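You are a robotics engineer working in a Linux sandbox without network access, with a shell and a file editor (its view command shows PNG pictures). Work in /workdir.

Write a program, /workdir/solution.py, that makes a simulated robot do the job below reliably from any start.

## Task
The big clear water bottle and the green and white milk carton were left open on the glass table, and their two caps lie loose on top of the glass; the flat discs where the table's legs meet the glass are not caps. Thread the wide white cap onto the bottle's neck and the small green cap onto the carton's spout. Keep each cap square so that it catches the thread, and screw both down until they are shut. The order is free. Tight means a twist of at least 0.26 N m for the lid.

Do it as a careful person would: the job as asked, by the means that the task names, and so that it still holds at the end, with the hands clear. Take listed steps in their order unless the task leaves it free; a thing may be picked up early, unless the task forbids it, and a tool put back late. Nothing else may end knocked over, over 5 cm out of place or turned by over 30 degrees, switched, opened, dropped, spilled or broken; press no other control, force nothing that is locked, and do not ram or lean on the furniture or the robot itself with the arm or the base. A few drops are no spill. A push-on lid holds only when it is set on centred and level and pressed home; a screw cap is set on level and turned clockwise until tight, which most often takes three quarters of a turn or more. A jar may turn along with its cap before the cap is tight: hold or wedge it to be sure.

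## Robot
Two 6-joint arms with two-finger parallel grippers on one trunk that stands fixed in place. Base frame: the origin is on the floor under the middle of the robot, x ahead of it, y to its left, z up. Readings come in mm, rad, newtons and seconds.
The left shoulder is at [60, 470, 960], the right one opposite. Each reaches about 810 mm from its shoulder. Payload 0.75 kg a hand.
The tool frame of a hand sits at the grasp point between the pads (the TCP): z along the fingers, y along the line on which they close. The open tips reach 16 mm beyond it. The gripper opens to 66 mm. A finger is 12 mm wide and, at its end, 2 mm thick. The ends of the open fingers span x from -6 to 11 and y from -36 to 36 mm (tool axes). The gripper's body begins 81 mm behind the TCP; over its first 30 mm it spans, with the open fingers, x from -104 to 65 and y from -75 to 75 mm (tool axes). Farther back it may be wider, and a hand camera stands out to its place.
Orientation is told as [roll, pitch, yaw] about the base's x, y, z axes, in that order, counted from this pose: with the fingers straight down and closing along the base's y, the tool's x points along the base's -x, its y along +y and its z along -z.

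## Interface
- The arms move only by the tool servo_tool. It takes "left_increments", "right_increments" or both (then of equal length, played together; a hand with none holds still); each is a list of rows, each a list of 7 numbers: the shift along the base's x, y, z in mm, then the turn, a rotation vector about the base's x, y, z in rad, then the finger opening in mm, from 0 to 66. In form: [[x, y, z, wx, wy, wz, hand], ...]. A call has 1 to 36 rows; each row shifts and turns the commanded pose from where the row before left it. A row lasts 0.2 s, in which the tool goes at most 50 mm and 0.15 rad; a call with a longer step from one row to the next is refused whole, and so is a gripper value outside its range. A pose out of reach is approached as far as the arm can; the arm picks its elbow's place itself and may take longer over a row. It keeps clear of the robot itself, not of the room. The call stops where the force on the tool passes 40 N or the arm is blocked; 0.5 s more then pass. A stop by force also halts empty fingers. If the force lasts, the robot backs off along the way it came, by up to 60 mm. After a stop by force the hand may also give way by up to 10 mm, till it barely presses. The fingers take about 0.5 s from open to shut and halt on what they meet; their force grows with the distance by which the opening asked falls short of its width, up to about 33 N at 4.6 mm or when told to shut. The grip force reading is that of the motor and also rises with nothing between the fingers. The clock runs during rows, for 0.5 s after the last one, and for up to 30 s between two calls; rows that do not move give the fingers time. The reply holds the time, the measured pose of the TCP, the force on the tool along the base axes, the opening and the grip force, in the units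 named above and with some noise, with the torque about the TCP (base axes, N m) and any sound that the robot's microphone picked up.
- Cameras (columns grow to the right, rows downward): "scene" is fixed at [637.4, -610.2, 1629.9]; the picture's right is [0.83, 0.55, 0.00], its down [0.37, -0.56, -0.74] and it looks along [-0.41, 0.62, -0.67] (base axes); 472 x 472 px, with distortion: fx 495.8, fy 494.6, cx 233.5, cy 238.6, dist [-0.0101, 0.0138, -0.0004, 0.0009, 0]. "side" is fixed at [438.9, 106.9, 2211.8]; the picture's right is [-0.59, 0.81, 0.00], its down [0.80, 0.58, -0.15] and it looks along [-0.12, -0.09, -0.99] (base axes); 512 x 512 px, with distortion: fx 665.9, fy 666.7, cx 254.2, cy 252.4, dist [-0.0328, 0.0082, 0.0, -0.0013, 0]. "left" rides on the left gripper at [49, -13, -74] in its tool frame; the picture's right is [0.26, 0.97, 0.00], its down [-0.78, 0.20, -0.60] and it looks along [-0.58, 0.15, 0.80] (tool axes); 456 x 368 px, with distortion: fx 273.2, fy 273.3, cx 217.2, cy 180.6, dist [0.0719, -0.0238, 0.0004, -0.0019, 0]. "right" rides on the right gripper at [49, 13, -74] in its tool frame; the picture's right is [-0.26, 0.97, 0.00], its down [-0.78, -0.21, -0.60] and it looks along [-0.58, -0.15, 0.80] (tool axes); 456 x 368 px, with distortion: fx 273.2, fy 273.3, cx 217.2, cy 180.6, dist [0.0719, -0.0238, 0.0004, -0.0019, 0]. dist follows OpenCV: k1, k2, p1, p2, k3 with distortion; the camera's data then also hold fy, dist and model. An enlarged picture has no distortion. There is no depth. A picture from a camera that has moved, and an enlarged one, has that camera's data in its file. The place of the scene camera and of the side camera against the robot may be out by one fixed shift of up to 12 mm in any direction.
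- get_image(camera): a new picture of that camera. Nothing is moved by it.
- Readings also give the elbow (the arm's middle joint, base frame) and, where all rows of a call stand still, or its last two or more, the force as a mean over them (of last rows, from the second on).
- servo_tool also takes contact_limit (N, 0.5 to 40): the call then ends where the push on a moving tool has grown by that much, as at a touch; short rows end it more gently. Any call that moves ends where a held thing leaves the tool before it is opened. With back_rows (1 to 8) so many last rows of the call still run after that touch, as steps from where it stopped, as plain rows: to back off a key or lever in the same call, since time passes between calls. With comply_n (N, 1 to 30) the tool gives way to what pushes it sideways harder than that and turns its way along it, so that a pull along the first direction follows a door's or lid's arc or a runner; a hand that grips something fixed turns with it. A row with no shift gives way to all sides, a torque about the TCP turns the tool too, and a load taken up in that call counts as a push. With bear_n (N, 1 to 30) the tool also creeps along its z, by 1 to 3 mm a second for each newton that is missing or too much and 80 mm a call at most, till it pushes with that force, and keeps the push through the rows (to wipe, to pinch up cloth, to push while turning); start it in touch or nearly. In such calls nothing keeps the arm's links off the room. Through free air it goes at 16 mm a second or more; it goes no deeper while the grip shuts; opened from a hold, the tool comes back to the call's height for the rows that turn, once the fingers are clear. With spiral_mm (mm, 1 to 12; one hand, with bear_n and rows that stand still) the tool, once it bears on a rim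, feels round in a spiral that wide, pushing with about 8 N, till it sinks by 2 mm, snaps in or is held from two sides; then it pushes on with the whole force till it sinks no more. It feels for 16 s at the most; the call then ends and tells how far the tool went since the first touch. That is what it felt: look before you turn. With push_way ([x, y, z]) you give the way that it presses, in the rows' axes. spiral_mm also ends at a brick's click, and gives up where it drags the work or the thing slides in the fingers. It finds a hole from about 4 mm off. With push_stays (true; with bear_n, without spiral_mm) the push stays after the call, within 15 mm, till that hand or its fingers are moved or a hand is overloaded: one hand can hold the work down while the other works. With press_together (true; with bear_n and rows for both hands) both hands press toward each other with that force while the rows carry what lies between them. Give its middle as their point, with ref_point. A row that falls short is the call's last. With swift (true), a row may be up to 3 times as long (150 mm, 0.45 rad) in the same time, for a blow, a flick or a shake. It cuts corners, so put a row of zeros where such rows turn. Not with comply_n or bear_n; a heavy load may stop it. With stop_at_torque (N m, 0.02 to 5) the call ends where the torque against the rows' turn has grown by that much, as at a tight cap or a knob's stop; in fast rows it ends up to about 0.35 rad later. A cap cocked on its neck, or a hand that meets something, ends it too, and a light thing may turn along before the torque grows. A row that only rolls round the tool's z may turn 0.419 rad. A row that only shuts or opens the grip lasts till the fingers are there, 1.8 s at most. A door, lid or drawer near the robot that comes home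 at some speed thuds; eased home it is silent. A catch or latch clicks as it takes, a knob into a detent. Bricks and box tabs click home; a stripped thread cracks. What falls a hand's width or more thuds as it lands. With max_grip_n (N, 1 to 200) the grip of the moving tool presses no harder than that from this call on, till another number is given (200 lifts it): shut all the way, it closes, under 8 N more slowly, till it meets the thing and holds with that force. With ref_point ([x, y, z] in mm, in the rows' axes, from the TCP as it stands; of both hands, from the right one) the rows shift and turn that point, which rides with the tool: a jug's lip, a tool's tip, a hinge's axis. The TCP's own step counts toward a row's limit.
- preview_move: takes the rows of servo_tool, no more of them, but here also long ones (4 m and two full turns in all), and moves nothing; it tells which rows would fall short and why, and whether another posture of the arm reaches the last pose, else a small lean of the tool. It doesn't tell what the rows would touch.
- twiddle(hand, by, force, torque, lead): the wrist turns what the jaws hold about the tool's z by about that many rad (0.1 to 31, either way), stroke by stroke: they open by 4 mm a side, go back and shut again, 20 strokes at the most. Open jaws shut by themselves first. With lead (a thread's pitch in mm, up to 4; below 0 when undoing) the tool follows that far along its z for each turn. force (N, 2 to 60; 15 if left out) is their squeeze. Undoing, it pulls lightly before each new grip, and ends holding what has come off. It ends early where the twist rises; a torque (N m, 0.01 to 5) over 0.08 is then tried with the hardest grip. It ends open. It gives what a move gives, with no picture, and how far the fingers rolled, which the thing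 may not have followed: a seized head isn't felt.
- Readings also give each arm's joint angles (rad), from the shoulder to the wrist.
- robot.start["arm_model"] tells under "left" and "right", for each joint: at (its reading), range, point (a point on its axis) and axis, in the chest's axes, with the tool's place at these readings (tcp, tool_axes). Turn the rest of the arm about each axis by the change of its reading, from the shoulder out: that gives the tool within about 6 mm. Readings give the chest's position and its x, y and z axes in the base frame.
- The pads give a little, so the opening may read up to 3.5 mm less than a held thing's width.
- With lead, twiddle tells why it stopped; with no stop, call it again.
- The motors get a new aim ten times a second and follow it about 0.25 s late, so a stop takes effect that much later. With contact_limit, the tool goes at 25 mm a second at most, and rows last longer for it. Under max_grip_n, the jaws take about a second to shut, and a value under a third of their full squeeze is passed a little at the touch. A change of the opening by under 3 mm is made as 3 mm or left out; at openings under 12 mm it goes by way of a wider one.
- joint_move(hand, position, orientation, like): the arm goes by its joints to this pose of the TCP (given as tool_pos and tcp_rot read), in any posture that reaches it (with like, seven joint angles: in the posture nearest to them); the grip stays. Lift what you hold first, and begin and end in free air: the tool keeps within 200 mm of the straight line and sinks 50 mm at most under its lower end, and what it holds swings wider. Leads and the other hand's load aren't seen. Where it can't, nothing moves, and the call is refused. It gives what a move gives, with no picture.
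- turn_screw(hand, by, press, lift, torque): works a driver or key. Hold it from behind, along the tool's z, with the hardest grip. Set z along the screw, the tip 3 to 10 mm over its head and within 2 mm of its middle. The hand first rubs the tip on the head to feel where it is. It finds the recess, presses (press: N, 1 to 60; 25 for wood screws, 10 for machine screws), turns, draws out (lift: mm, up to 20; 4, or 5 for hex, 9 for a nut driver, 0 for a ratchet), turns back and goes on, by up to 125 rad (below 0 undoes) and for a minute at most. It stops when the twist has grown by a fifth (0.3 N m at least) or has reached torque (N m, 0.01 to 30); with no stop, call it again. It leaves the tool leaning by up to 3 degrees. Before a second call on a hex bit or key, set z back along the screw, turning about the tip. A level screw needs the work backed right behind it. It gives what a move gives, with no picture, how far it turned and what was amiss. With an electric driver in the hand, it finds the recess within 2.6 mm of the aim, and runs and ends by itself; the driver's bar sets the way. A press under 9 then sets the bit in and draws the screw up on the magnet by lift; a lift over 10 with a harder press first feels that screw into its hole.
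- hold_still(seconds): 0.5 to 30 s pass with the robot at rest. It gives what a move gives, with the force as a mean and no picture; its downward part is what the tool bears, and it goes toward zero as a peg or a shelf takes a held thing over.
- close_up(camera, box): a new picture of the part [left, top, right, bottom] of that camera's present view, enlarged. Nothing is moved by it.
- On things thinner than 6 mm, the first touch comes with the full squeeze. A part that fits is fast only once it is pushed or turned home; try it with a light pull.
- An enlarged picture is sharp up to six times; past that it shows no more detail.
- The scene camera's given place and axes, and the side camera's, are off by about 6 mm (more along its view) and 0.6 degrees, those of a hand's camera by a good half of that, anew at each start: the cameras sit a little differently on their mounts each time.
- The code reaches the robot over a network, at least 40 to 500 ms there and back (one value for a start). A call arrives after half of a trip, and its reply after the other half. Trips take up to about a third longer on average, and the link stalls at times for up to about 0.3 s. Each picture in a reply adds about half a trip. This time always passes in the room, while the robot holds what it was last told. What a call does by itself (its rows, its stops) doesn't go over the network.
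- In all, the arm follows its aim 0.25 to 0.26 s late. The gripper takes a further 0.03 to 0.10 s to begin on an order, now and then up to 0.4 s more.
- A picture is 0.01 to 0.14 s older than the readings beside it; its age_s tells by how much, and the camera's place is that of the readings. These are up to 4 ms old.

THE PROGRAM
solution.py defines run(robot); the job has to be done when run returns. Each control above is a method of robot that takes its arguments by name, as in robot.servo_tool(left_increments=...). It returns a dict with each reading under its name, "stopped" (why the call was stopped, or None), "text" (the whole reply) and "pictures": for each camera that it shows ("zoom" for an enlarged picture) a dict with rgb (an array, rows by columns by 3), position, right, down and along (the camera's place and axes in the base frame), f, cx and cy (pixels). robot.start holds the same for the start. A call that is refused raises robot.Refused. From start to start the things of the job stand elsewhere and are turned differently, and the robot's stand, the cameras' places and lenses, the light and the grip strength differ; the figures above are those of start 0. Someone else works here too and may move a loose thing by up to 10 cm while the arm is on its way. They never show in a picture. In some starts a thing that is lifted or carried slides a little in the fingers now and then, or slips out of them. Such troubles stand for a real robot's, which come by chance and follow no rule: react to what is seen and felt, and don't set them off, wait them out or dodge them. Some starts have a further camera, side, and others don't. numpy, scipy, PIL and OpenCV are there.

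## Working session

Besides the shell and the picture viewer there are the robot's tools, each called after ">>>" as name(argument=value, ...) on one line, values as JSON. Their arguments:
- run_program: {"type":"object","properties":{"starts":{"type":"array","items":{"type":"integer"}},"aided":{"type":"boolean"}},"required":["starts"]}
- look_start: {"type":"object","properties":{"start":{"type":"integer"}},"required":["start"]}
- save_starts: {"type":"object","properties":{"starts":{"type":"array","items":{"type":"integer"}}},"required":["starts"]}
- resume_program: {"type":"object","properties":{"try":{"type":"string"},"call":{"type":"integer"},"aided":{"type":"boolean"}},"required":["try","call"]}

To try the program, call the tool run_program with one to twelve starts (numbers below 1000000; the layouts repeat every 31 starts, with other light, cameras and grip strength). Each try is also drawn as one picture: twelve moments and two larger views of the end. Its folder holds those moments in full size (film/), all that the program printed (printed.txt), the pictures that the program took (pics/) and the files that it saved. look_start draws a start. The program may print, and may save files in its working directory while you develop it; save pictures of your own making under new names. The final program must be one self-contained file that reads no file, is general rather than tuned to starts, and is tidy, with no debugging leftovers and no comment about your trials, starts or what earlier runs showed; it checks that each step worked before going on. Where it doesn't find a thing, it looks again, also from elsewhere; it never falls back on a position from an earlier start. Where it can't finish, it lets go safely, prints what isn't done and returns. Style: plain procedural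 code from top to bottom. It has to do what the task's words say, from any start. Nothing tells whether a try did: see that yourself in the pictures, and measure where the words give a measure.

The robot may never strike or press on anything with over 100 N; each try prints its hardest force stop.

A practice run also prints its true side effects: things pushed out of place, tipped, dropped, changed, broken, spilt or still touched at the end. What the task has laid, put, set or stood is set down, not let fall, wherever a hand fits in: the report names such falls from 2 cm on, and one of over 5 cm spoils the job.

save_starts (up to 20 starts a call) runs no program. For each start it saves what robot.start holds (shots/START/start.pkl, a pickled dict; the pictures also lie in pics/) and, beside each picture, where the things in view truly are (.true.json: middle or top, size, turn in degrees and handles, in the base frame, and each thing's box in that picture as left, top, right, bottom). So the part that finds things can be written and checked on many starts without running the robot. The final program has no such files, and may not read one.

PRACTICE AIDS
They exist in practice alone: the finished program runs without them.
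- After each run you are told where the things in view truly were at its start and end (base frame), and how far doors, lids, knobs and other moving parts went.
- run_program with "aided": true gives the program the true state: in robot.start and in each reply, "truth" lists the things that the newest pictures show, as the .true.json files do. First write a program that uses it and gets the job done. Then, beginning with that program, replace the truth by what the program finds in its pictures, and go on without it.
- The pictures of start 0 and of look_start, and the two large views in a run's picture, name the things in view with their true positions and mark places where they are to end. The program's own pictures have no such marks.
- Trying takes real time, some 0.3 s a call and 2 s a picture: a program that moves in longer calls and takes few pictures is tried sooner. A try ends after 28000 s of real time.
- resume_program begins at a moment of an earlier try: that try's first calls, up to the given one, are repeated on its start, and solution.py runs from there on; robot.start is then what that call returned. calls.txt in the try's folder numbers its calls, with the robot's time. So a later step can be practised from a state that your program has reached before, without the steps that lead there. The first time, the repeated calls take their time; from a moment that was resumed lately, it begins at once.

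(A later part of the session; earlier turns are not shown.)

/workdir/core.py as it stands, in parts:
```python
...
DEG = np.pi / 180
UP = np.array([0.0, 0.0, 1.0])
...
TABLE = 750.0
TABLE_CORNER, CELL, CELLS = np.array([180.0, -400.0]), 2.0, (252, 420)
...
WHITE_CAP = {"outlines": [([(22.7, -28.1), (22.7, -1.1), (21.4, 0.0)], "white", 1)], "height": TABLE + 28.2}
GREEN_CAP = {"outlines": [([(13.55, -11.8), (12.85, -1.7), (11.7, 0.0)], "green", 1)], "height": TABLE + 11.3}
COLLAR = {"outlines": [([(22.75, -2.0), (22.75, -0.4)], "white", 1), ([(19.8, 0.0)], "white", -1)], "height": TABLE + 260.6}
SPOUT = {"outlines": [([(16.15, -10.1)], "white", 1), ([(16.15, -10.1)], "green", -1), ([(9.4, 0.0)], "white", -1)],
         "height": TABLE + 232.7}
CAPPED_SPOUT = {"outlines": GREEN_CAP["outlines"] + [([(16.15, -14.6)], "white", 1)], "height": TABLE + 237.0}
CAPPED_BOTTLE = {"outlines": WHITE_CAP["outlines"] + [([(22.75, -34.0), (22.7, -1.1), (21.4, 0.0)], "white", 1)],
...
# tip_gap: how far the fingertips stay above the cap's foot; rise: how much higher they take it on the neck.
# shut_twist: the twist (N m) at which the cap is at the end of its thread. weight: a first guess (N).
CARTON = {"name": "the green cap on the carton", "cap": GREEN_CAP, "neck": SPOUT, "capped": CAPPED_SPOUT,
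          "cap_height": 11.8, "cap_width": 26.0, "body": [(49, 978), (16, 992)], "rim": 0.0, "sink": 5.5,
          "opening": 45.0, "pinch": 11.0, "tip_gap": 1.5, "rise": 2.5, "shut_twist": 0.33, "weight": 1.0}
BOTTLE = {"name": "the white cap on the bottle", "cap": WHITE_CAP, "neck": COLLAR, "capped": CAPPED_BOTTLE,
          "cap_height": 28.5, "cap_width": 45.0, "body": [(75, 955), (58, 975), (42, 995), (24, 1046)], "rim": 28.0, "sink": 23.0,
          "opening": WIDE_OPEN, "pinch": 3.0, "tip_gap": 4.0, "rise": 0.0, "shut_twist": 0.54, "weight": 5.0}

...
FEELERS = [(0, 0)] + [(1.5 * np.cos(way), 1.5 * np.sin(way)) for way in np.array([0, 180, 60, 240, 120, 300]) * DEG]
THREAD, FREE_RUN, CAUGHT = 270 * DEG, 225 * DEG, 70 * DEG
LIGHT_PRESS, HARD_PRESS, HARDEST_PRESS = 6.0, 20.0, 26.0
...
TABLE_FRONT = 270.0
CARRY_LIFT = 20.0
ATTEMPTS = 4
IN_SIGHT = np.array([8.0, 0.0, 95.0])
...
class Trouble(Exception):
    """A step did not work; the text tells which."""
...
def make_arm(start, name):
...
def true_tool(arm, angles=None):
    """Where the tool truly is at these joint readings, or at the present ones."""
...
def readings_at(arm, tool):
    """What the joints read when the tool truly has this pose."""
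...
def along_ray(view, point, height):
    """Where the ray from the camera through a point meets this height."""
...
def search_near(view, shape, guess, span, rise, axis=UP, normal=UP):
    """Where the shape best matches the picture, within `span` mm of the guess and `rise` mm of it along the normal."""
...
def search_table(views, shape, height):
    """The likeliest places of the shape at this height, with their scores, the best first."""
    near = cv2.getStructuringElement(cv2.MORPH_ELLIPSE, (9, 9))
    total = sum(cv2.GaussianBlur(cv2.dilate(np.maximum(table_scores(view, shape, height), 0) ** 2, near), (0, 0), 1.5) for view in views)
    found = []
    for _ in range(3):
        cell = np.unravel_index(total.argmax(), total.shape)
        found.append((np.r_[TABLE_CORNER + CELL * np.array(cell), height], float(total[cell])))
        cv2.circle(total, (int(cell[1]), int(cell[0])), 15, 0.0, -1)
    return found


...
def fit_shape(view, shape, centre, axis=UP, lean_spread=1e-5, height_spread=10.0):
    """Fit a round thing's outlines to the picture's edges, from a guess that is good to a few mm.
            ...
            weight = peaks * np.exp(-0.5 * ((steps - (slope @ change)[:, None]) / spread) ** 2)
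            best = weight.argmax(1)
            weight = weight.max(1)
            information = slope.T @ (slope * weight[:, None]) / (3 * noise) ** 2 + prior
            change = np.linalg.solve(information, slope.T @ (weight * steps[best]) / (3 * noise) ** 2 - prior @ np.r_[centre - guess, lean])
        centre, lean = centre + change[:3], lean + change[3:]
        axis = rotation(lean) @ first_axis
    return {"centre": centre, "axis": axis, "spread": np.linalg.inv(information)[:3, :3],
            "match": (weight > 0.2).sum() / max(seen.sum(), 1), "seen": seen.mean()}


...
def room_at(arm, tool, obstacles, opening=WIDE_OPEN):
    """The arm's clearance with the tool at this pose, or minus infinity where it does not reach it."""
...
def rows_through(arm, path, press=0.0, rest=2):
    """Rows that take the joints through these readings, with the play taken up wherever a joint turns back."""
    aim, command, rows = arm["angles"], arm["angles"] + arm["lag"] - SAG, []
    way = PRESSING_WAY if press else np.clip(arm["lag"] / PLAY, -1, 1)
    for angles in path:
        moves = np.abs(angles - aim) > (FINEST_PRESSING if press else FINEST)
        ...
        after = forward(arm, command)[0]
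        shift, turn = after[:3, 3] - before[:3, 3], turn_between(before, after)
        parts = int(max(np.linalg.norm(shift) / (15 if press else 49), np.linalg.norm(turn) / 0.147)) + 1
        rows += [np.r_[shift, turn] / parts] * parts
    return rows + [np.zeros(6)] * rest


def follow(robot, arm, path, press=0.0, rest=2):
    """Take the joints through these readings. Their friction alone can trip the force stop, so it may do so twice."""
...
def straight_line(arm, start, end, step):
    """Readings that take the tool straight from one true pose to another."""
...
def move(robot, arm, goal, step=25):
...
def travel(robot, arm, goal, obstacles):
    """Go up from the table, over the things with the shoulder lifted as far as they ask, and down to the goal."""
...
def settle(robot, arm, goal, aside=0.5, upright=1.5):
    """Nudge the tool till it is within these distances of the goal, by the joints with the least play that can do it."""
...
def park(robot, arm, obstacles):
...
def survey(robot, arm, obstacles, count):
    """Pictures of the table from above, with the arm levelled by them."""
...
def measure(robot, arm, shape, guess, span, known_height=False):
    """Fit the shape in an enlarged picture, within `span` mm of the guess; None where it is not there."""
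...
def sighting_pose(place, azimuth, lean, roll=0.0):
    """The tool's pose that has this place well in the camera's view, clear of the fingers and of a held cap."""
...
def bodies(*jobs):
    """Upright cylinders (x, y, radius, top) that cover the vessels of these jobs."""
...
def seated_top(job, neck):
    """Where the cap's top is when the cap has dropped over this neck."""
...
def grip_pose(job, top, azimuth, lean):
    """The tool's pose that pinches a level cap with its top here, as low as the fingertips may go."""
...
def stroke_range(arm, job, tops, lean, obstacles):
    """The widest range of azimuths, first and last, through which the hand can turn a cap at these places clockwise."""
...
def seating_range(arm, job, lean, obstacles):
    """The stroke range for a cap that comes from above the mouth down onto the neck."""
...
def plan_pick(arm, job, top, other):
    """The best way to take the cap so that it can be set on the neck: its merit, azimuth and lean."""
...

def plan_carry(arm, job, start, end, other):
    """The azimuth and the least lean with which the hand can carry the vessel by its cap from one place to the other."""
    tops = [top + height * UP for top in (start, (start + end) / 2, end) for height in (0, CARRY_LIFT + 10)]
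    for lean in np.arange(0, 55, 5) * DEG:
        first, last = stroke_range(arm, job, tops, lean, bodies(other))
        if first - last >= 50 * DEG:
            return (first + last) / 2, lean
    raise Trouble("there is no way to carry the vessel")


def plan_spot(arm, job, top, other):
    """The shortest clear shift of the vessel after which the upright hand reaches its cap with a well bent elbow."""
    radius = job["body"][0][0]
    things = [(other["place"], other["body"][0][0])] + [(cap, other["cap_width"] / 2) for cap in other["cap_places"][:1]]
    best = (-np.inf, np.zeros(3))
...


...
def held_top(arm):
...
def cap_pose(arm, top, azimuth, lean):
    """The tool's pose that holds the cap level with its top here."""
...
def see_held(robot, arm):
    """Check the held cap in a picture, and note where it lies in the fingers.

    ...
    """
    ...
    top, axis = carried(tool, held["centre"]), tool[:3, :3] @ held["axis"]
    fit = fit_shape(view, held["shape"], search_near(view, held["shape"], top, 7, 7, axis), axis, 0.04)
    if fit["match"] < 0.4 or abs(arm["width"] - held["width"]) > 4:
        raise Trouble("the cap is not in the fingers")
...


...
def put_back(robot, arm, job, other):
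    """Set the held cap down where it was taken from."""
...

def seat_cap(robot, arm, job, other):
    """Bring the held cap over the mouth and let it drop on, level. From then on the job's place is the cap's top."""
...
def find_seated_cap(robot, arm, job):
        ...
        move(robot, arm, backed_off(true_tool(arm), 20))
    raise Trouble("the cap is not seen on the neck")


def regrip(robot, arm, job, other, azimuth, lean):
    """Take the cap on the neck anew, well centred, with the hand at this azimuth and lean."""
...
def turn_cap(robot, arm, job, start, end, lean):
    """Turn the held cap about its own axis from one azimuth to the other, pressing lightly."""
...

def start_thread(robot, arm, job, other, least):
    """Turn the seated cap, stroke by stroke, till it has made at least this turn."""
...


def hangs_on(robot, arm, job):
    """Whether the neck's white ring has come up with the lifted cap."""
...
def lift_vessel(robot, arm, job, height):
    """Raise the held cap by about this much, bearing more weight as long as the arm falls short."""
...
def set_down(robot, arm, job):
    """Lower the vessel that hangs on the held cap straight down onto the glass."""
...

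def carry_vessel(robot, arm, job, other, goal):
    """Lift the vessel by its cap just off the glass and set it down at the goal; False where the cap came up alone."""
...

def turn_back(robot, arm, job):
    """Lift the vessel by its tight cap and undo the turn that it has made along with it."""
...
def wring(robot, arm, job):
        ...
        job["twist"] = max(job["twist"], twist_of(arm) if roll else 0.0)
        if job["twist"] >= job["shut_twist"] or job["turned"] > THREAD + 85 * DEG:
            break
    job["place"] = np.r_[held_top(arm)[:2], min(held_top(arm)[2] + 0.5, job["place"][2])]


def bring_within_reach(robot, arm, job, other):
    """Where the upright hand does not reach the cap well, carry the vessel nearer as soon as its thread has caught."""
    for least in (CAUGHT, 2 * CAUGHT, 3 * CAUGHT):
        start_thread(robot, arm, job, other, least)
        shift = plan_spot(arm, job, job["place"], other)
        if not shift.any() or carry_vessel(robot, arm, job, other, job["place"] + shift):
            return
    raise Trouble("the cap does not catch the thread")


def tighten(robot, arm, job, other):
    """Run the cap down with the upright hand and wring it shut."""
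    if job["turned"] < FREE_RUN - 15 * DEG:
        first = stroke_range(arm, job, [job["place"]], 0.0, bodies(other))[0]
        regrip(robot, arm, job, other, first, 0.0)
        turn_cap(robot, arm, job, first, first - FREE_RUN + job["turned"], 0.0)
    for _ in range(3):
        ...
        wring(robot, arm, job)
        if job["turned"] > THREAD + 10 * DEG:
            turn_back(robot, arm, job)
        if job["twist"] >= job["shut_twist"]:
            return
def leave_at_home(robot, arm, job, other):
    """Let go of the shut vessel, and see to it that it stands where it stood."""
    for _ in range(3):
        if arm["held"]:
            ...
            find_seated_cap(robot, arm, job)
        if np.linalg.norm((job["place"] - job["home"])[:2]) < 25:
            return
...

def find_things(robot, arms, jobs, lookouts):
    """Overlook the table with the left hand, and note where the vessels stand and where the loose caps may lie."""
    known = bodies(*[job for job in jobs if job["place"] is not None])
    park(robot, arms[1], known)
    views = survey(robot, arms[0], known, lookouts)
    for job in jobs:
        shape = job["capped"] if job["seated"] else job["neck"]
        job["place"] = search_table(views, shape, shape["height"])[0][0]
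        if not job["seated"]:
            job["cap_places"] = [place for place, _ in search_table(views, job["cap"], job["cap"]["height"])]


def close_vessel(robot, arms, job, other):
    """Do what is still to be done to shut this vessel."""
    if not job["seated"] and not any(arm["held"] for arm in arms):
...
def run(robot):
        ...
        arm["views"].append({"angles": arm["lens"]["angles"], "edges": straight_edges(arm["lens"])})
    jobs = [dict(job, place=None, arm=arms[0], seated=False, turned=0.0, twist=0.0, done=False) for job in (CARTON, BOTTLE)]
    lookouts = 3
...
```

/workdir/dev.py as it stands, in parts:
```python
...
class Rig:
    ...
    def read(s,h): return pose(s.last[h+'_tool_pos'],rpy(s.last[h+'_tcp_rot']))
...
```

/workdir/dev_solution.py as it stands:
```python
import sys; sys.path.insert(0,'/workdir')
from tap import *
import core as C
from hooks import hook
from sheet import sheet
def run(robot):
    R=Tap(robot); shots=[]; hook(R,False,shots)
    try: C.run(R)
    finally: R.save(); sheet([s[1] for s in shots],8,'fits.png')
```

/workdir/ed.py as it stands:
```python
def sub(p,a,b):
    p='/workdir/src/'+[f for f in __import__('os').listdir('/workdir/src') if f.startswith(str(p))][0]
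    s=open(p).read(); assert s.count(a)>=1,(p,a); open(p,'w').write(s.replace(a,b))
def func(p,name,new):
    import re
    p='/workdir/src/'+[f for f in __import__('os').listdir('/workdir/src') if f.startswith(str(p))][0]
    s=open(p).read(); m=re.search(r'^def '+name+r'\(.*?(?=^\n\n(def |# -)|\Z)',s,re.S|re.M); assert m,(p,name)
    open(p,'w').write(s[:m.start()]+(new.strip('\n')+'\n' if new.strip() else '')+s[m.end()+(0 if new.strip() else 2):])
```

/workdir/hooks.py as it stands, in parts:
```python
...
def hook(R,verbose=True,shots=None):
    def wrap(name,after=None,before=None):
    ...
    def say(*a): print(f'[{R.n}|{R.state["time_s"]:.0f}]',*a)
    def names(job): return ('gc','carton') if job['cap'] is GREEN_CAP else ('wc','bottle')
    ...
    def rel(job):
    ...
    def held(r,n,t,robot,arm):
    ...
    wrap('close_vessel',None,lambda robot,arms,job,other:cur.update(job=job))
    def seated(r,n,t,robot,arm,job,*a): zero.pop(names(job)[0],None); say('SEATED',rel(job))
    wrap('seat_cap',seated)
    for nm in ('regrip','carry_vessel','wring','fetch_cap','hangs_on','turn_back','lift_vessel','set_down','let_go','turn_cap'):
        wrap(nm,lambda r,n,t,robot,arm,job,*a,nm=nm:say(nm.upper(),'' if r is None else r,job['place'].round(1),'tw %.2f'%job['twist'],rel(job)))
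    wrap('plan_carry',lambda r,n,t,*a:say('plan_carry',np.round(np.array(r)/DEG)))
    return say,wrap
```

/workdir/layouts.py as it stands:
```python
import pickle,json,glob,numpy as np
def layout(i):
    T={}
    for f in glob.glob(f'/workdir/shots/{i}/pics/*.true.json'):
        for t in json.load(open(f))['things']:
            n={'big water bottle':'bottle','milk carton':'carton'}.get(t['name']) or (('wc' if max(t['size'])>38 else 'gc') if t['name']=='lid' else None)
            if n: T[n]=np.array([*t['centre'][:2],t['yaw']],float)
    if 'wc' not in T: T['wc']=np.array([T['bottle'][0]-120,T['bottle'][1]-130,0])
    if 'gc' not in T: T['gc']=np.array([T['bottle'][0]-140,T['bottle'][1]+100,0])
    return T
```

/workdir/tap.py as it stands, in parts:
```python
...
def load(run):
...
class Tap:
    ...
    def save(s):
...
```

View /workdir/t.png

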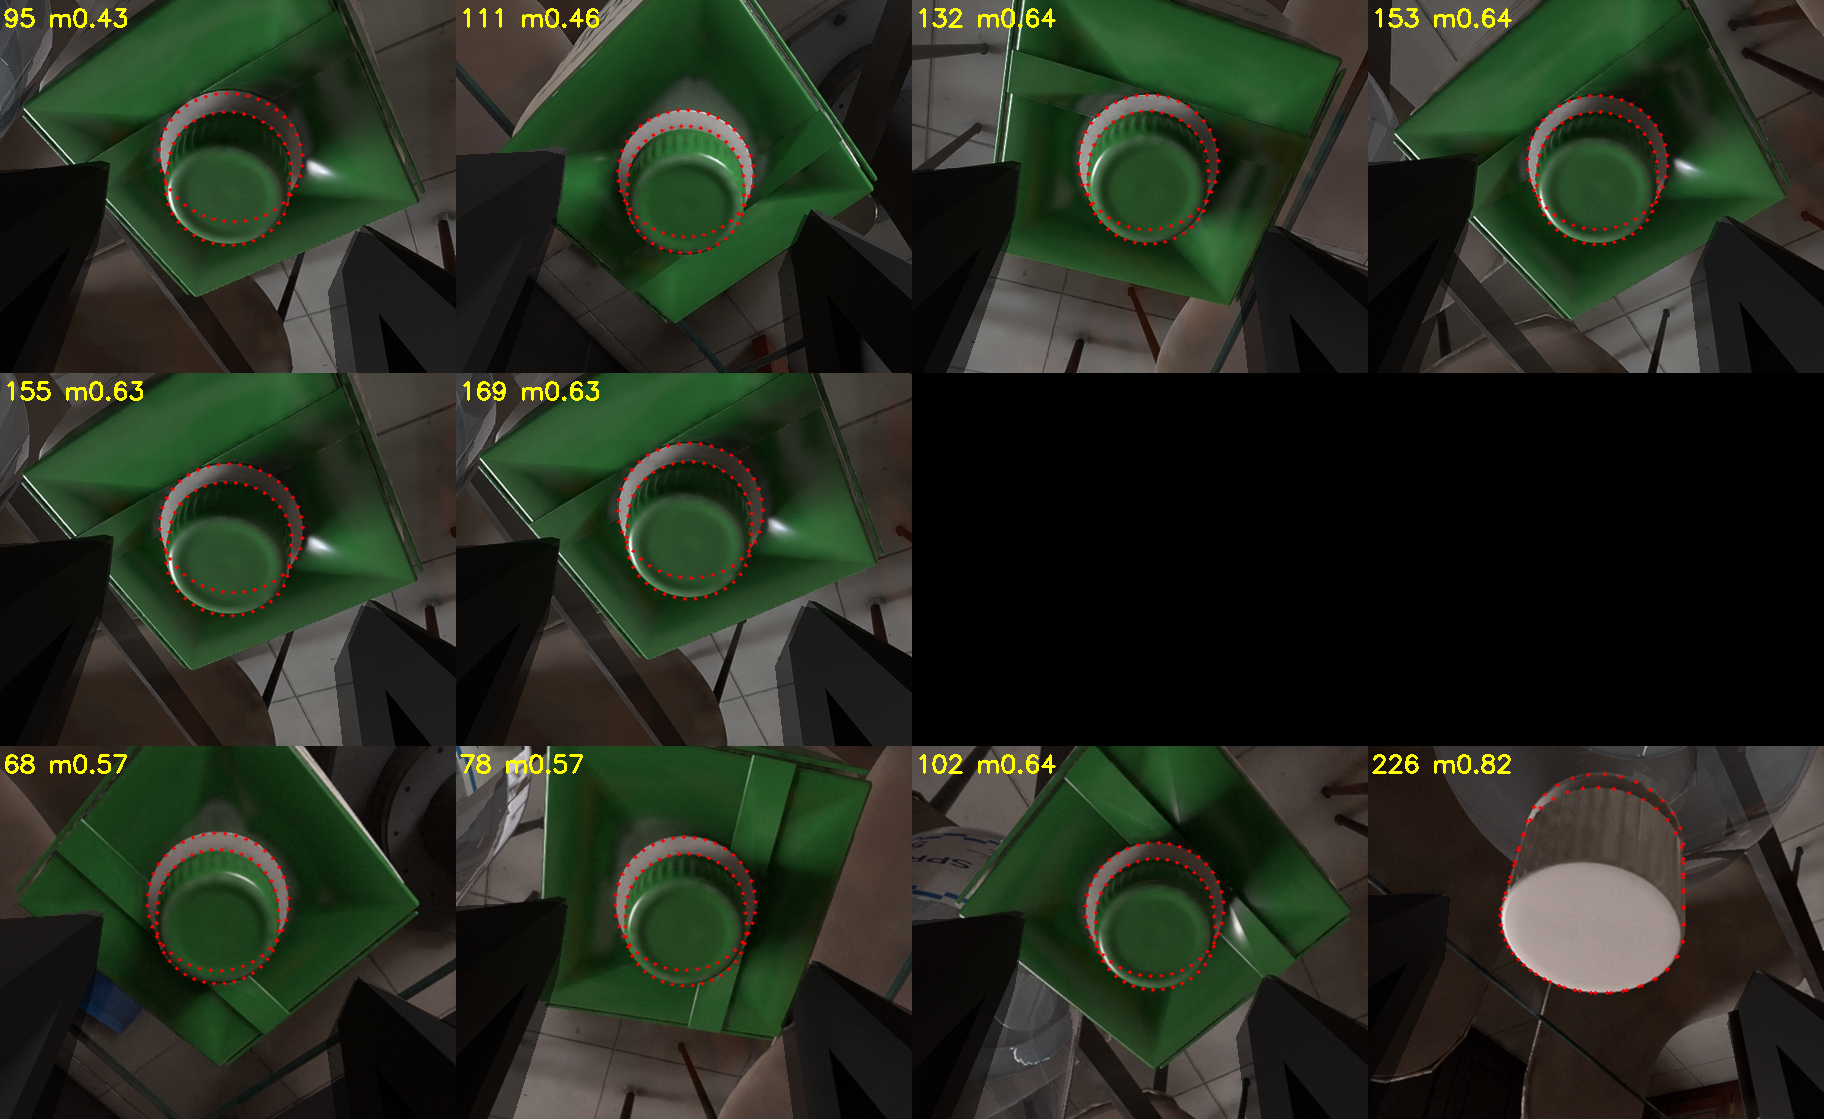

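```bash
cd /workdir; cat > e2.py <<'E'
from ed import *
sub(0,'''"height": TABLE + 237.0}''','''"height": TABLE + 237.0, "visible": 0.7}''')
sub(2,'''"match": (weight > 0.2).sum() / max(seen.sum(), 1), "seen"''','''"match": (weight > 0.2).sum() / max(seen.sum(), 1) / shape.get("visible", 1.0), "seen"''')
sub(0,'"shut_twist": 0.33, "weight": 1.0}','"shut_twist": 0.33, "weight": 1.0, "carry_elbow": 0.75}')
sub(0,'"shut_twist": 0.54, "weight": 5.0}','"shut_twist": 0.54, "weight": 8.5,\n          "carry_elbow": 1.15}')
sub(0,'weight: a first guess (N).','weight: a first guess (N).\n# carry_elbow: the bend of the elbow from which on the joints\' friction stays under the force stop with this weight.')
sub(0,'CARRY_LIFT = 20.0','CARRY_LIFT = 20.0\nHEAVY = 4.0')
sub(4,'(15 if press else 49)','(15 if press or arm["load"] else 49)')
func(6,'plan_carry','''
def plan_carry(arm, job, start, end, other):
    """The range of azimuths and the lean with which the hand best carries the vessel by its cap between two places."""
    tops = [top + height * UP for top in (start, (start + end) / 2, end) for height in (0, CARRY_LIFT + 10)]
    choices = []
    for lean in np.arange(0, 55, 5) * DEG:
        first, last = stroke_range(arm, job, tops, lean, bodies(other))
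        if first - last >= 40 * DEG:
            elbow = min(readings_at(arm, grip_pose(job, top, (first + last) / 2, lean))[2] for top in tops)
            choices.append((min(elbow, job["carry_elbow"]) - lean / 5, first, last, lean))
    if not choices:
        raise Trouble("there is no way to carry the vessel")
    return max(choices)[1:]
''')
sub(7,'''    fit = fit_shape(view, held["shape"], search_near(view, held["shape"], top, 7, 7, axis), axis, 0.04)
''','''    view["free"][:] = 1
    found = search_near(view, dict(held["shape"], reversed=0.6), top, 7, 2, axis, tool[:3, 1])
    fit = fit_shape(view, held["shape"], found, axis, 0.04)
''')
func(7,'seat_cap','''
def find_neck(robot, arm, job, other, first, last):
    """Bring the held cap above the neck, at the first of these azimuths if there is room, and measure both anew."""
    views = [sighting_pose(job["place"] + job["rim"] / 3 * UP, azimuth, job["lean"]) for azimuth in (first, (first + last) / 2)]
    travel(robot, arm, views[bool(room_at(arm, views[0], bodies(job, other), arm["width"]) < 8)], bodies(job, other))
    see_held(robot, arm)
    fit = measure(robot, arm, job["neck"], job["place"], 10)
    if fit is None:
        raise Trouble("the neck is not where it was")
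    job["place"] = along_ray(fit["view"], fit["centre"], job["place"][2])


def seat_cap(robot, arm, job, azimuth, slack):
    """Feel over the mouth with the level cap; tells whether it has dropped on, to within the slack of its full depth."""
    lean, on_rim = job["lean"], seated_top(job, job["place"]) + job["sink"] * UP
    move(robot, arm, cap_pose(arm, on_rim + 9 * UP, azimuth, lean), 10)
    for offset in FEELERS:
        aim = on_rim + np.r_[offset, 0.0]
        settle(robot, arm, cap_pose(arm, aim + slack * UP, azimuth, lean), 0.6, 1.2)
        move(robot, arm, cap_pose(arm, aim - 6 * UP, azimuth, lean), 3)
        for _ in range(3):
            if 3 < on_rim[2] - held_top(arm)[2] < job["sink"] - slack:
                start, goal = true_tool(arm), cap_pose(arm, aim - job["sink"] * UP, azimuth, lean)
                follow(robot, arm, straight_line(arm, start, goal, 5), LIGHT_PRESS)
        if on_rim[2] - held_top(arm)[2] > job["sink"] - slack:
            return True
        move(robot, arm, cap_pose(arm, aim + (slack + 0.5) * UP, azimuth, lean), 3)
    move(robot, arm, cap_pose(arm, on_rim + 12 * UP, azimuth, lean), 5)
    return False
''')
func(8,'start_thread','')
func(8,'turn_back','')
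func(8,'carry_vessel','''
def start_thread(robot, arm, job, other):
    """Set the held cap on the neck and give it its first turn. From then on the job's place is the cap's top.

    A light vessel is lifted by the cap before the fingers open, to prove that the thread has caught.
    """
    first, last = job["stroke"] = seating_range(arm, job, job["lean"], bodies(other))
    if first == last:
        put_back(robot, arm, job, other)
        raise Trouble("the neck cannot be reached with this grip")
    for slack in (2.5, 3.5, 5.0):
        find_neck(robot, arm, job, other, first, last)
        neck, middle = job["place"], max(last, first - CAUGHT)
        if not seat_cap(robot, arm, job, first, slack):
            continue
        job.update(seated=True, place=held_top(arm), home=held_top(arm), turned=0.0)
        turn_cap(robot, arm, job, first, middle, job["lean"])
        if job["weight"] < HEAVY:
            lift_vessel(robot, arm, job, CARRY_LIFT)
            if not hangs_on(robot, arm, job):
                job.update(seated=False, place=neck)
                continue
            set_down(robot, arm, job)
        if middle > last:
            turn_cap(robot, arm, job, middle, max(last, first - FREE_RUN), job["lean"])
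        return
    raise Trouble("the cap does not go onto the neck")


def carry_vessel(robot, arm, job, other, goal):
    """Lift the vessel by its cap just off the glass and set it down at the goal, turned back as it stood.

    Gives False where the cap came up alone.
    """
    first, last, lean = plan_carry(arm, job, job["place"], np.r_[goal[:2], job["place"][2]], other)
    middle, turn = (first + last) / 2, min(job["along"], first - last - 15 * DEG)
    regrip(robot, arm, job, other, middle - turn / 2, lean)
    lift_vessel(robot, arm, job, CARRY_LIFT)
    caught = hangs_on(robot, arm, job)
    if caught:
        move(robot, arm, cap_pose(arm, np.r_[goal[:2], job["place"][2] + CARRY_LIFT], middle + turn / 2, lean), 6)
        job["along"] -= turn
    set_down(robot, arm, job)
    return caught
''')
sub(8,'''        if job["twist"] >= job["shut_twist"] or job["turned"] > THREAD + 85 * DEG:
            break
''','''        along = max(job["turned"] - THREAD, 0)
        if job["twist"] >= job["shut_twist"] + 0.1 * (along < 10 * DEG) or along > 85 * DEG:
            break
    job["turned"] -= along
    job["along"] += along * (job["twist"] > job["shut_twist"] / 2)
''')
func(8,'bring_within_reach','''
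def bring_within_reach(robot, arm, job, other):
    """Where the upright hand does not reach the cap well, carry the vessel nearer as soon as its thread has caught."""
    first, last = job["stroke"]
    for least in (CAUGHT - 10 * DEG, 2 * CAUGHT, FREE_RUN - 10 * DEG):
        shift = plan_spot(arm, job, job["place"], other)
        if not shift.any():
            return
        for _ in range(3):
            if job["turned"] < least:
                regrip(robot, arm, job, other, first, job["lean"])
                turn_cap(robot, arm, job, first, max(last, first - FREE_RUN + job["turned"]), job["lean"])
        if carry_vessel(robot, arm, job, other, job["place"] + shift):
            return
    raise Trouble("the cap does not catch the thread")
''')
sub(8,'''        if job["turned"] > THREAD + 10 * DEG:
            turn_back(robot, arm, job)
''','')
sub(8,'''see to it that it stands where it stood."""
    for _ in range(3):''','''see to it that it stands where and as it stood."""
    for _ in range(5):''')
sub(8,'''[:2]) < 25:''','''[:2]) < 25 and job["along"] < 18 * DEG:''')
sub(8,'''    raise Trouble("the cap is not seen on the neck")''','''    job["lost"] = True
    raise Trouble("the cap is not seen on the neck")''')
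sub(6,'''for cap in other["cap_places"][:1]]''','''for cap in other["cap_places"][:not other["seated"]]]''')
func(9,'find_things','''
def find_things(robot, arms, jobs, lookouts):
    """Overlook the table with the left hand, and note where the vessels stand and where the loose caps may lie."""
    known = bodies(*[job for job in jobs if job["place"] is not None])
    park(robot, arms[1], known)
    views = survey(robot, arms[0], known, lookouts)
    for job in jobs:
        if not job["seated"]:
            job["place"] = search_table(views, job["neck"], job["neck"]["height"])[0]
            job["cap_places"] = search_table(views, job["cap"], job["cap"]["height"])
        elif job.pop("lost", False):
            places = search_table(views, job["capped"], job["place"][2])
            job["place"] = next((place for place in places if np.linalg.norm(place - job["place"]) < 150), job["place"])
''')
sub(2,'''at this height, with their scores, the best first''','''at this height, the best first''')
sub(2,'''found.append((np.r_[TABLE_CORNER + CELL * np.array(cell), height], float(total[cell])))''','''found.append(np.r_[TABLE_CORNER + CELL * np.array(cell), height])''')
sub(9,'seat_cap(robot, arm, job, other)','start_thread(robot, arm, job, other)')
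sub(9,'turned=0.0, twist=0.0,','turned=0.0, along=0.0, twist=0.0,')
E
python e2.py; ./build.sh; python - <<'E'
import re
s=open('/workdir/hooks.py').read()
s=s.replace("""    def seated(r,n,t,robot,arm,job,*a): zero.pop(names(job)[0],None); say('SEATED',rel(job))""","""    def seated(r,n,t,robot,arm,job,*a): zero.pop(names(job)[0],None); say('SEATED' if r else 'UNSEATED',rel(job))""")
s=s.replace("'hangs_on','turn_back',","'hangs_on',")
s=s.replace("""wrap('plan_carry',""","""def grabber(view,shape,guess,span,*a):
        R.fits[R.n]=dict(view={**{k:view[k] for k in ('f','fy','cx','cy','dist','pose','angles')},'png':cv2.imencode('.png',view['rgb'])[1],'mask':cv2.imencode('.png',(view['free']*255).astype(np.uint8))[1]},shape=shape,guess=guess,span=span,a=a,truth=dict(R.truth))
    R.fits={}; wrap('search_near',None,grabber)
    wrap('plan_carry',""")
open('/workdir/hooks.py','w').write(s)
s=open('/workdir/dev_solution.py').read()
s=s.replace("finally: R.save();","finally: R.save(); pickle.dump(R.fits,open('fits.pkl','wb'));")
open('/workdir/dev_solution.py','w').write(s)
E
cat > fitsio.py <<'E'
import pickle, cv2, numpy as np
def fits(run):
    F=pickle.load(open(f'/workdir/runs/{run}/fits.pkl','rb'))
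    for o in F.values():
        v=o['view']; v['rgb']=cv2.imdecode(v.pop('png'),1); v['free']=cv2.imdecode(v.pop('mask'),0).astype(np.float32)/255
        rgb = cv2.GaussianBlur(v["rgb"].astype(np.float32), (0, 0), 0.7)
        v["white"] = np.log(rgb.min(2) + 12); v["green"] = np.log(rgb[..., 1] + 12) - np.log((rgb[..., 0] + rgb[..., 2]) / 2 + 12)
    return F
E
cat > t_plan.py <<'E'
from layouts import *
from tap import load
from core import *
np.set_printoptions(precision=0,suppress=True)
st=load('036_start1')[0][2]; arms=[make_arm(st,h) for h in('left','right')]
for i in (0,1,2,5,6,12,15,18,27,29):
    T=layout(i)
    c=dict(CARTON,place=np.r_[T['carton'][:2],SPOUT['height']],cap_places=[np.r_[T['gc'][:2],GREEN_CAP['height']]],seated=False)
    b=dict(BOTTLE,place=np.r_[T['bottle'][:2],COLLAR['height']],cap_places=[np.r_[T['wc'][:2],WHITE_CAP['height']]],seated=False)
    out=f'{i}'
    for job,other in ((c,b),(b,c)):
        arm=max(arms,key=lambda a:plan_pick(a,job,job['cap_places'][0],other)[0]); m,az,lean=plan_pick(arm,job,job['cap_places'][0],other)
        f,l=seating_range(arm,job,lean,bodies(other)); top=seated_top(job,job['place']); s=plan_spot(arm,job,top,other)
        out+=f' | {arm["name"][0]} m{m:.0f} lean{lean/DEG:.0f} rng{(f-l)/DEG:.0f} shift{s[:2]} e{readings_at(arm,grip_pose(job,top+s,0,0))[2]:.2f}'
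        if s.any():
            f,l,le=plan_carry(arm,job,top,top+s,other); out+=f' carry lean{le/DEG:.0f} rng{(f-l)/DEG:.0f} e{readings_at(arm,grip_pose(job,top+20*UP,(f+l)/2,le))[2]:.2f}'
        job['seated']=True
    print(out)
E
python t_plan.py
```

```text
0 | l m18 lean0 rng330 shift[0. 0.] e0.87 | r m6 lean35 rng70 shift[-71. -84.] e0.78 carry lean50 rng110 e1.23
1 | l m10 lean15 rng150 shift[-19.  23.] e0.78 carry lean15 rng140 e0.92 | r m8 lean25 rng90 shift[-57. -48.] e0.80 carry lean40 rng130 e1.22
2 | l m4 lean-20 rng180 shift[0. 0.] e1.31 | l m6 lean25 rng90 shift[-85.   0.] e0.61 carry lean40 rng130 e1.22
5 | l m5 lean35 rng320 shift[0. 0.] e1.46 | r m4 lean45 rng70 shift[-111.  -93.] e0.79 carry lean50 rng90 e1.05
6 | l m18 lean0 rng330 shift[0. 0.] e1.23 | l m8 lean25 rng90 shift[-75.  27.] e0.78 carry lean40 rng130 e1.22
12 | l m18 lean0 rng330 shift[0. 0.] e0.75 | l m6 lean25 rng90 shift[-37.  65.] e0.79 carry lean40 rng130 e1.22
15 | l m18 lean0 rng330 shift[0. 0.] e0.84 | r m6 lean35 rng70 shift[-71. -84.] e0.78 carry lean50 rng110 e1.23
18 | l m18 lean0 rng330 shift[0. 0.] e1.34 | l m8 lean25 rng70 shift[-98.  17.] e0.72 carry lean40 rng120 e1.16
27 | l m18 lean0 rng330 shift[0. 0.] e0.74 | r m6 lean35 rng70 shift[-71. -84.] e0.78 carry lean50 rng110 e1.23
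29 | l m-8 lean-20 rng340 shift[0. 0.] e1.54 | l m10 lean15 rng70 shift[-12.  69.] e0.78 carry lean35 rng140 e1.23
```

```bash
cd /workdir; cp dev_solution.py solution.py; cp core.py core39.py
```

```text
(no output)
```

>>> run_program(starts=[3,5,19,29], aided=true)

```text
start 3: the program ran to its end; ended at 740 s after 445 calls; force stops 9, the hardest at 40 N; side effects: none; picture: runs/039_start3/film.png
truly, at the start (base frame, mm): big water bottle middle [430.0, 0.0, 894.0], turned -90.0 degrees; milk carton middle [467.0, 146.0, 866.0], turned -35.0 degrees; lid middle [310.0, -130.0, 764.0], turned -90.0 degrees; lid middle [290.0, 100.0, 755.0], turned -90.0 degrees
truly, at the end (base frame, mm): big water bottle middle [430.0, 1.0, 894.0], turned -86.0 degrees; milk carton middle [466.0, 151.0, 866.0], turned -34.0 degrees; lid middle [466.0, 151.0, 981.0], turned -142.0 degrees
 y25 t0 bottle[343, -79, 894] y-92 t0
[418|693]   press 20.0 [ 347.   -78.6 1042.2] [-5.2 -6.  21.7] tw -0.02 rel 219 turned 225 wc[343, -79, 1028] y25 t0 bottle[343, -79, 894] y-92 t0
[419|695]   press 20.0 [ 347.1  -78.4 1042. ] [-10.7 -14.6  12.7] tw 0.01 rel 239 turned 225 wc[343, -79, 1028] y5 t0 bottle[343, -79, 894] y-92 t0
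[420|696]   press 20.0 [ 347.2  -78.2 1041.8] [-11.5 -16.1  15.1] tw 0.38 rel 257 turned 245 wc[343, -79, 1028] y-14 t0 bottle[343, -79, 894] y-93 t0
[421|698]   press 20.0 [ 347.1  -78.  1041.7] [-5.1 -5.6 21.5] tw 0.45 rel 262 turned 264 wc[343, -79, 1028] y-19 t0 bottle[343, -78, 894] y-93 t0
[422|699]   press 20.0 [ 348.2  -77.9 1041.4] [-2.2 -0.4 22.5] tw 0.42 rel 265 turned 270 wc[344, -78, 1027] y-25 t0 bottle[344, -78, 894] y-96 t0
[423|700]   press 20.0 [ 348.7  -77.5 1041.4] [-13.1 -18.4   9.9] tw 0.50 rel 269 turned 275 wc[345, -78, 1027] y-30 t0 bottle[345, -78, 894] y-97 t0
[424|701]   press 20.0 [ 348.8  -76.9 1041.3] [ 5.6  4.7 33.1] tw 0.61 rel 269 turned 281 wc[345, -77, 1027] y-35 t0 bottle[345, -77, 894] y-102 t0
[424|701] WRING  [ 348.8  -76.9 1041.8] tw 0.61 rel 269 turned 270 wc[345, -77, 1027] y-35 t0 bottle[345, -77, 894] y-102 t0
[427|707] LET_GO  [ 348.8  -76.9 1041.8] tw 0.61 rel 269 turned 270 wc[345, -77, 1027] y-36 t0 bottle[345, -77, 894] y-103 t0
[428|707] measure 1042 ok [ 348.8  -76.7 1041.3] [ 0.   0.2 -0.5] m0.80 s1.00
[428|707] plan_carry [109.  -6.  50.]
[430|712] measure 1042 ok [ 347.9  -77.5 1041.5] [-0.9 -0.9  0.2] m0.67 s1.00
[435|719] REGRIP  [ 347.9  -77.5 1041.5] tw 0.61 rel 269 turned 270 wc[345, -77, 1028] y-36 t0 bottle[345, -77, 894] y-103 t0
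[436|722] LIFT_VESSEL  [ 347.9  -77.5 1041.5] tw 0.61 rel 268 turned 270 wc[348, -78, 1053] y-35 t1 bottle[349, -77, 919] y-103 t1
[437|722] HANGS_ON True [ 347.9  -77.5 1041.5] tw 0.61 rel 268 turned 270 wc[348, -78, 1053] y-35 t1 bottle[349, -77, 919] y-103 t1
[440|731] SET_DOWN  [ 433.3    1.4 1042.1] tw 0.61 rel 269 turned 270 wc[430, 2, 1028] y-19 t0 bottle[430, 2, 894] y-86 t0
[440|731] CARRY_VESSEL True [ 433.3    1.4 1042.1] tw 0.61 rel 269 turned 270 wc[430, 2, 1028] y-19 t0 bottle[430, 2, 894] y-86 t0
[443|736] LET_GO  [ 433.3    1.4 1042.1] tw 0.61 rel 269 turned 270 wc[430, 1, 1027] y-19 t0 bottle[430, 1, 894] y-86 t0
[444|736] measure 1042 ok [ 434.5    2.7 1041.5] [ 1.2  1.3 -0.6] m0.69 s1.00
Done: the green cap on the carton is shut, with a twist of 0.34 N m.
Done: the white cap on the bottle is shut, with a twist of 0.61 N m.

start 5: the program ran to its end; ended at 697 s after 444 calls; force stops 12, the hardest at 40 N; side effects: water jug was pushed out of place; picture: runs/039_start5/film.png
truly, at the start (base frame, mm): big water bottle middle [480.0, 0.0, 894.0], turned -90.0 degrees; milk carton middle [331.0, 195.0, 866.0], turned 5.0 degrees; lid middle [340.0, 100.0, 755.0], turned -90.0 degrees
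truly, at the end (base frame, mm): big water bottle middle [441.0, -33.0, 894.0], turned -89.0 degrees; milk carton middle [323.0, 197.0, 866.0], turned 6.0 degrees; lid middle [323.0, 197.0, 981.0], turned 87.0 degrees
3 (right hand): the force on the tool passed its limit at 40 N (the reading []
[398|611] STOP stopped in row 6 (right hand): the force on the tool passed its limit at 40 N (the reading []
[399|613] STOP stopped in row 8 (right hand): the force on the tool passed its limit at 40 N (the reading []
Attempt 3 at the white cap on the bottle failed: the right arm was stopped: stopped in row 8 (right hand): the force on the tool passed its limit at 40 N (the readings are from after the stop); the commanded pose is now the measured one
[400|615] SET_DOWN  [ 458.   -27.2 1044.1] tw 0.00 rel 68 turned 70 wc[455, -23, 1030] y167 t0 bottle[455, -23, 894] y-90 t0
[403|619] LET_GO  [ 458.   -27.2 1044.1] tw 0.00 rel 68 turned 70 wc[455, -24, 1030] y167 t0 bottle[455, -24, 894] y-90 t0
[413|644] found [(array([325., 193., 989.]), [[342.0, 90.0], [334.0, 232.0], [338.0, 202.0]]), (array([ 458.,  -27., 1044.]), [[362.0, -146.0], [330.0, -192.0], [368.0, 194.0]])] gc[323, 197, 981] y87 t0 carton[323, 197, 866] y6 t0 wc[455, -24, 1030] y167 t0 bottle[455, -24, 894] y-90 t0
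[414|651] plan_carry [103.  -7.  50.]
[416|656] measure 1042 ok [ 456.8  -29.3 1043.5] [-1.2 -2.1 -0.6] m0.72 s1.00
[430|672] REGRIP  [ 456.8  -29.3 1043.5] tw 0.00 rel 68 turned 70 wc[455, -24, 1030] y167 t0 bottle[455, -24, 894] y-90 t0
[435|680] LIFT_VESSEL  [ 456.8  -29.3 1043.5] tw 0.00 rel 69 turned 70 wc[455, -23, 1047] y167 t0 bottle[454, -23, 911] y-89 t0
[436|680] HANGS_ON True [ 456.8  -29.3 1043.5] tw 0.00 rel 69 turned 70 wc[455, -23, 1047] y167 t0 bottle[454, -23, 911] y-89 t0
[437|682] STOP stopped in row 3 (right hand): the force on the tool passed its limit at 40 N (the reading []
[438|684] STOP stopped in row 7 (right hand): the force on the tool passed its limit at 40 N (the reading []
[439|686] STOP stopped in row 8 (right hand): the force on the tool passed its limit at 40 N (the reading []
Attempt 4 at the white cap on the bottle failed: the right arm was stopped: stopped in row 8 (right hand): the force on the tool passed its limit at 40 N (the readings are from after the stop); the commanded pose is now the measured one
[440|687] SET_DOWN  [ 444.6  -37.2 1043.6] tw 0.00 rel 69 turned 70 wc[442, -32, 1030] y167 t0 bottle[442, -33, 894] y-89 t0
[443|692] LET_GO  [ 444.6  -37.2 1043.6] tw 0.00 rel 69 turned 70 wc[441, -33, 1030] y167 t0 bottle[441, -33, 894] y-89 t0
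Done: the green cap on the carton is shut, with a twist of 0.45 N m.
Not done: the white cap on the bottle is not tight.

start 19: the program ran to its end; ended at 394 s after 244 calls; force stops 0; side effects: none; picture: runs/039_start19/film.png
truly, at the start (base frame, mm): big water bottle middle [430.0, 50.0, 894.0], turned -90.0 degrees; milk carton middle [382.0, 208.0, 866.0], turned 76.0 degrees; lid middle [290.0, 150.0, 755.0], turned -90.0 degrees
truly, at the end (base frame, mm): big water bottle middle [427.0, 51.0, 894.0], turned -89.0 degrees; milk carton middle [379.0, 209.0, 866.0], turned 78.0 degrees; lid middle [379.0, 209.0, 981.0], turned -122.0 degrees
17 turned 225 wc[349, 67, 1028] y92 t0 bottle[349, 67, 894] y-97 t0
[216|349]   press 20.0 [ 350.9   69.2 1041.9] [-8.6 10.  18.1] tw 0.01 rel 217 turned 225 wc[349, 67, 1028] y92 t0 bottle[349, 67, 894] y-97 t0
[217|350]   press 20.0 [ 350.9   69.1 1041.8] [ 4.7 -8.  32.9] tw 0.01 rel 237 turned 225 wc[349, 67, 1028] y72 t0 bottle[349, 67, 894] y-97 t0
[218|352]   press 20.0 [ 350.9   68.8 1041.7] [-11.1  13.4  11. ] tw 0.32 rel 256 turned 245 wc[349, 67, 1028] y53 t0 bottle[349, 67, 894] y-97 t0
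[219|353]   press 20.0 [ 351.1   69.  1041.7] [-15.7  20.7  12.8] tw 0.38 rel 261 turned 264 wc[350, 67, 1028] y47 t0 bottle[350, 67, 894] y-98 t0
[220|354]   press 20.0 [ 351.2   68.9 1041.7] [-0.4  0.8 23.3] tw 0.47 rel 267 turned 270 wc[350, 67, 1027] y41 t0 bottle[350, 67, 894] y-98 t0
[221|356]   press 20.0 [ 350.9   68.4 1041.7] [-6.1 10.7 18.2] tw 0.48 rel 270 turned 275 wc[350, 67, 1027] y36 t0 bottle[350, 67, 894] y-100 t0
[222|357]   press 20.0 [ 350.4   67.6 1041.8] [-1.6  0.9 22.8] tw 0.59 rel 270 turned 281 wc[349, 66, 1027] y30 t0 bottle[349, 66, 894] y-106 t0
[222|357] WRING  [ 350.4   67.6 1042.3] tw 0.59 rel 270 turned 270 wc[349, 66, 1027] y30 t0 bottle[349, 66, 894] y-106 t0
[225|362] LET_GO  [ 350.4   67.6 1042.3] tw 0.59 rel 270 turned 270 wc[349, 66, 1027] y30 t0 bottle[349, 66, 894] y-106 t0
[226|362] measure 1042 ok [ 350.2   67.9 1042.8] [-0.2  0.3  0.5] m0.66 s1.00
[226|362] plan_carry [  16. -114.   40.]
[228|366] measure 1042 ok [ 349.8   68.9 1042. ] [-0.4  1.  -0.8] m0.67 s1.00
[234|374] REGRIP  [ 349.8   68.9 1042. ] tw 0.59 rel 270 turned 270 wc[349, 66, 1027] y30 t0 bottle[349, 66, 894] y-106 t0
[235|377] LIFT_VESSEL  [ 349.8   68.9 1042. ] tw 0.59 rel 270 turned 270 wc[347, 67, 1047] y30 t0 bottle[346, 66, 913] y-106 t0
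[236|377] HANGS_ON True [ 349.8   68.9 1042. ] tw 0.59 rel 270 turned 270 wc[347, 67, 1047] y30 t0 bottle[346, 66, 913] y-106 t0
[239|384] SET_DOWN  [ 430.7   51.8 1042.5] tw 0.59 rel 270 turned 270 wc[430, 49, 1028] y47 t1 bottle[429, 50, 895] y-89 t1
[239|384] CARRY_VESSEL True [ 430.7   51.8 1042.5] tw 0.59 rel 270 turned 270 wc[430, 49, 1028] y47 t1 bottle[429, 50, 895] y-89 t1
[242|389] LET_GO  [ 430.7   51.8 1042.5] tw 0.59 rel 270 turned 270 wc[427, 51, 1027] y47 t0 bottle[427, 51, 894] y-89 t0
[243|389] measure 1042 ok [ 427.6   53.5 1041.9] [-3.2  1.8 -0.6] m0.65 s1.00
Done: the green cap on the carton is shut, with a twist of 0.34 N m.
Done: the white cap on the bottle is shut, with a twist of 0.59 N m.

start 29: the program ran to its end; ended at 577 s after 337 calls; force stops 0; side effects: milk was pushed out of place; picture: runs/039_start29/film.png
truly, at the start (base frame, mm): big water bottle middle [491.0, 150.0, 894.0], turned 160.0 degrees; milk carton middle [332.0, 225.0, 866.0], turned 150.0 degrees; lid middle [290.0, 150.0, 755.0], turned -90.0 degrees
truly, at the end (base frame, mm): big water bottle middle [488.0, 147.0, 894.0], turned 167.0 degrees; milk carton middle [329.0, 225.0, 866.0], turned -171.0 degrees; lid middle [329.0, 225.0, 981.0], turned 92.0 degrees; lid middle [488.0, 147.0, 1027.0], turned 96.0 degrees
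 t0
[309|528]   press 20.0 [ 488.3  236.5 1040.8] [-8.3  6.  21.1] tw 0.31 rel 256 turned 264 wc[480, 238, 1028] y92 t0 bottle[480, 238, 894] y150 t0
[310|529]   press 20.0 [ 488.2  236.4 1040.8] [-1.6  2.  22.9] tw 0.42 rel 260 turned 270 wc[480, 238, 1028] y87 t0 bottle[480, 238, 894] y149 t0
[311|531]   press 20.0 [ 488.7  236.  1040.6] [ 2.5 -0.7 23.8] tw 0.49 rel 264 turned 276 wc[480, 238, 1028] y82 t0 bottle[480, 238, 894] y148 t0
[312|532]   press 20.0 [ 488.9  236.1 1040.3] [-10.5   7.2  18. ] tw 0.50 rel 270 turned 281 wc[481, 238, 1027] y76 t0 bottle[481, 238, 894] y148 t0
[313|533]   press 20.316106767106184 [ 488.6  234.9 1040.1] [ 0.4  0.6 23.7] tw 0.51 rel 269 turned 287 wc[481, 237, 1027] y72 t0 bottle[481, 237, 894] y143 t0
[314|535]   press 21.139447595222958 [ 489.1  234.8 1039.8] [-12.2   5.3  18.1] tw 0.52 rel 269 turned 293 wc[481, 237, 1027] y67 t0 bottle[481, 237, 894] y138 t0
[315|536]   press 22.01087737144174 [ 489.5  234.8 1039.1] [ 3.6 -1.  27.9] tw 0.56 rel 269 turned 298 wc[482, 237, 1027] y63 t0 bottle[482, 237, 894] y134 t0
[315|536] WRING  [ 489.5  234.8 1039.6] tw 0.56 rel 269 turned 270 wc[482, 237, 1027] y63 t0 bottle[482, 237, 894] y134 t0
[318|542] LET_GO  [ 489.5  234.8 1039.6] tw 0.56 rel 270 turned 270 wc[482, 236, 1027] y62 t0 bottle[482, 236, 894] y134 t0
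[319|542] measure 1042 ok [ 489.2  235.  1042.8] [-0.3  0.2  3.2] m0.64 s1.00
[319|542] plan_carry [  31. -104.   35.]
[321|546] measure 1042 ok [ 487.8  236.6 1042.9] [-1.4  1.6  0. ] m0.72 s1.00
[327|555] REGRIP  [ 487.8  236.6 1042.9] tw 0.56 rel 270 turned 270 wc[482, 236, 1028] y62 t0 bottle[482, 236, 894] y134 t0
[328|558] LIFT_VESSEL  [ 487.8  236.6 1042.9] tw 0.56 rel 269 turned 270 wc[482, 236, 1051] y62 t1 bottle[483, 235, 917] y133 t1
[329|558] HANGS_ON True [ 487.8  236.6 1042.9] tw 0.56 rel 269 turned 270 wc[482, 236, 1051] y62 t1 bottle[483, 235, 918] y133 t1
[332|566] SET_DOWN  [ 497.4  145.  1043.3] tw 0.56 rel 269 turned 270 wc[492, 145, 1028] y96 t1 bottle[490, 146, 895] y167 t1
[332|566] CARRY_VESSEL True [ 497.4  145.  1043.3] tw 0.56 rel 269 turned 270 wc[492, 145, 1028] y96 t1 bottle[490, 146, 895] y167 t1
[335|572] LET_GO  [ 497.4  145.  1043.3] tw 0.56 rel 269 turned 270 wc[488, 147, 1027] y96 t0 bottle[488, 147, 894] y167 t0
[336|572] measure 1042 ok [ 493.3  146.  1042.6] [-4.2  1.  -0.6] m0.64 s1.00
Done: the green cap on the carton is shut, with a twist of 0.42 N m.
Done: the white cap on the bottle is shut, with a twist of 0.56 N m.
```

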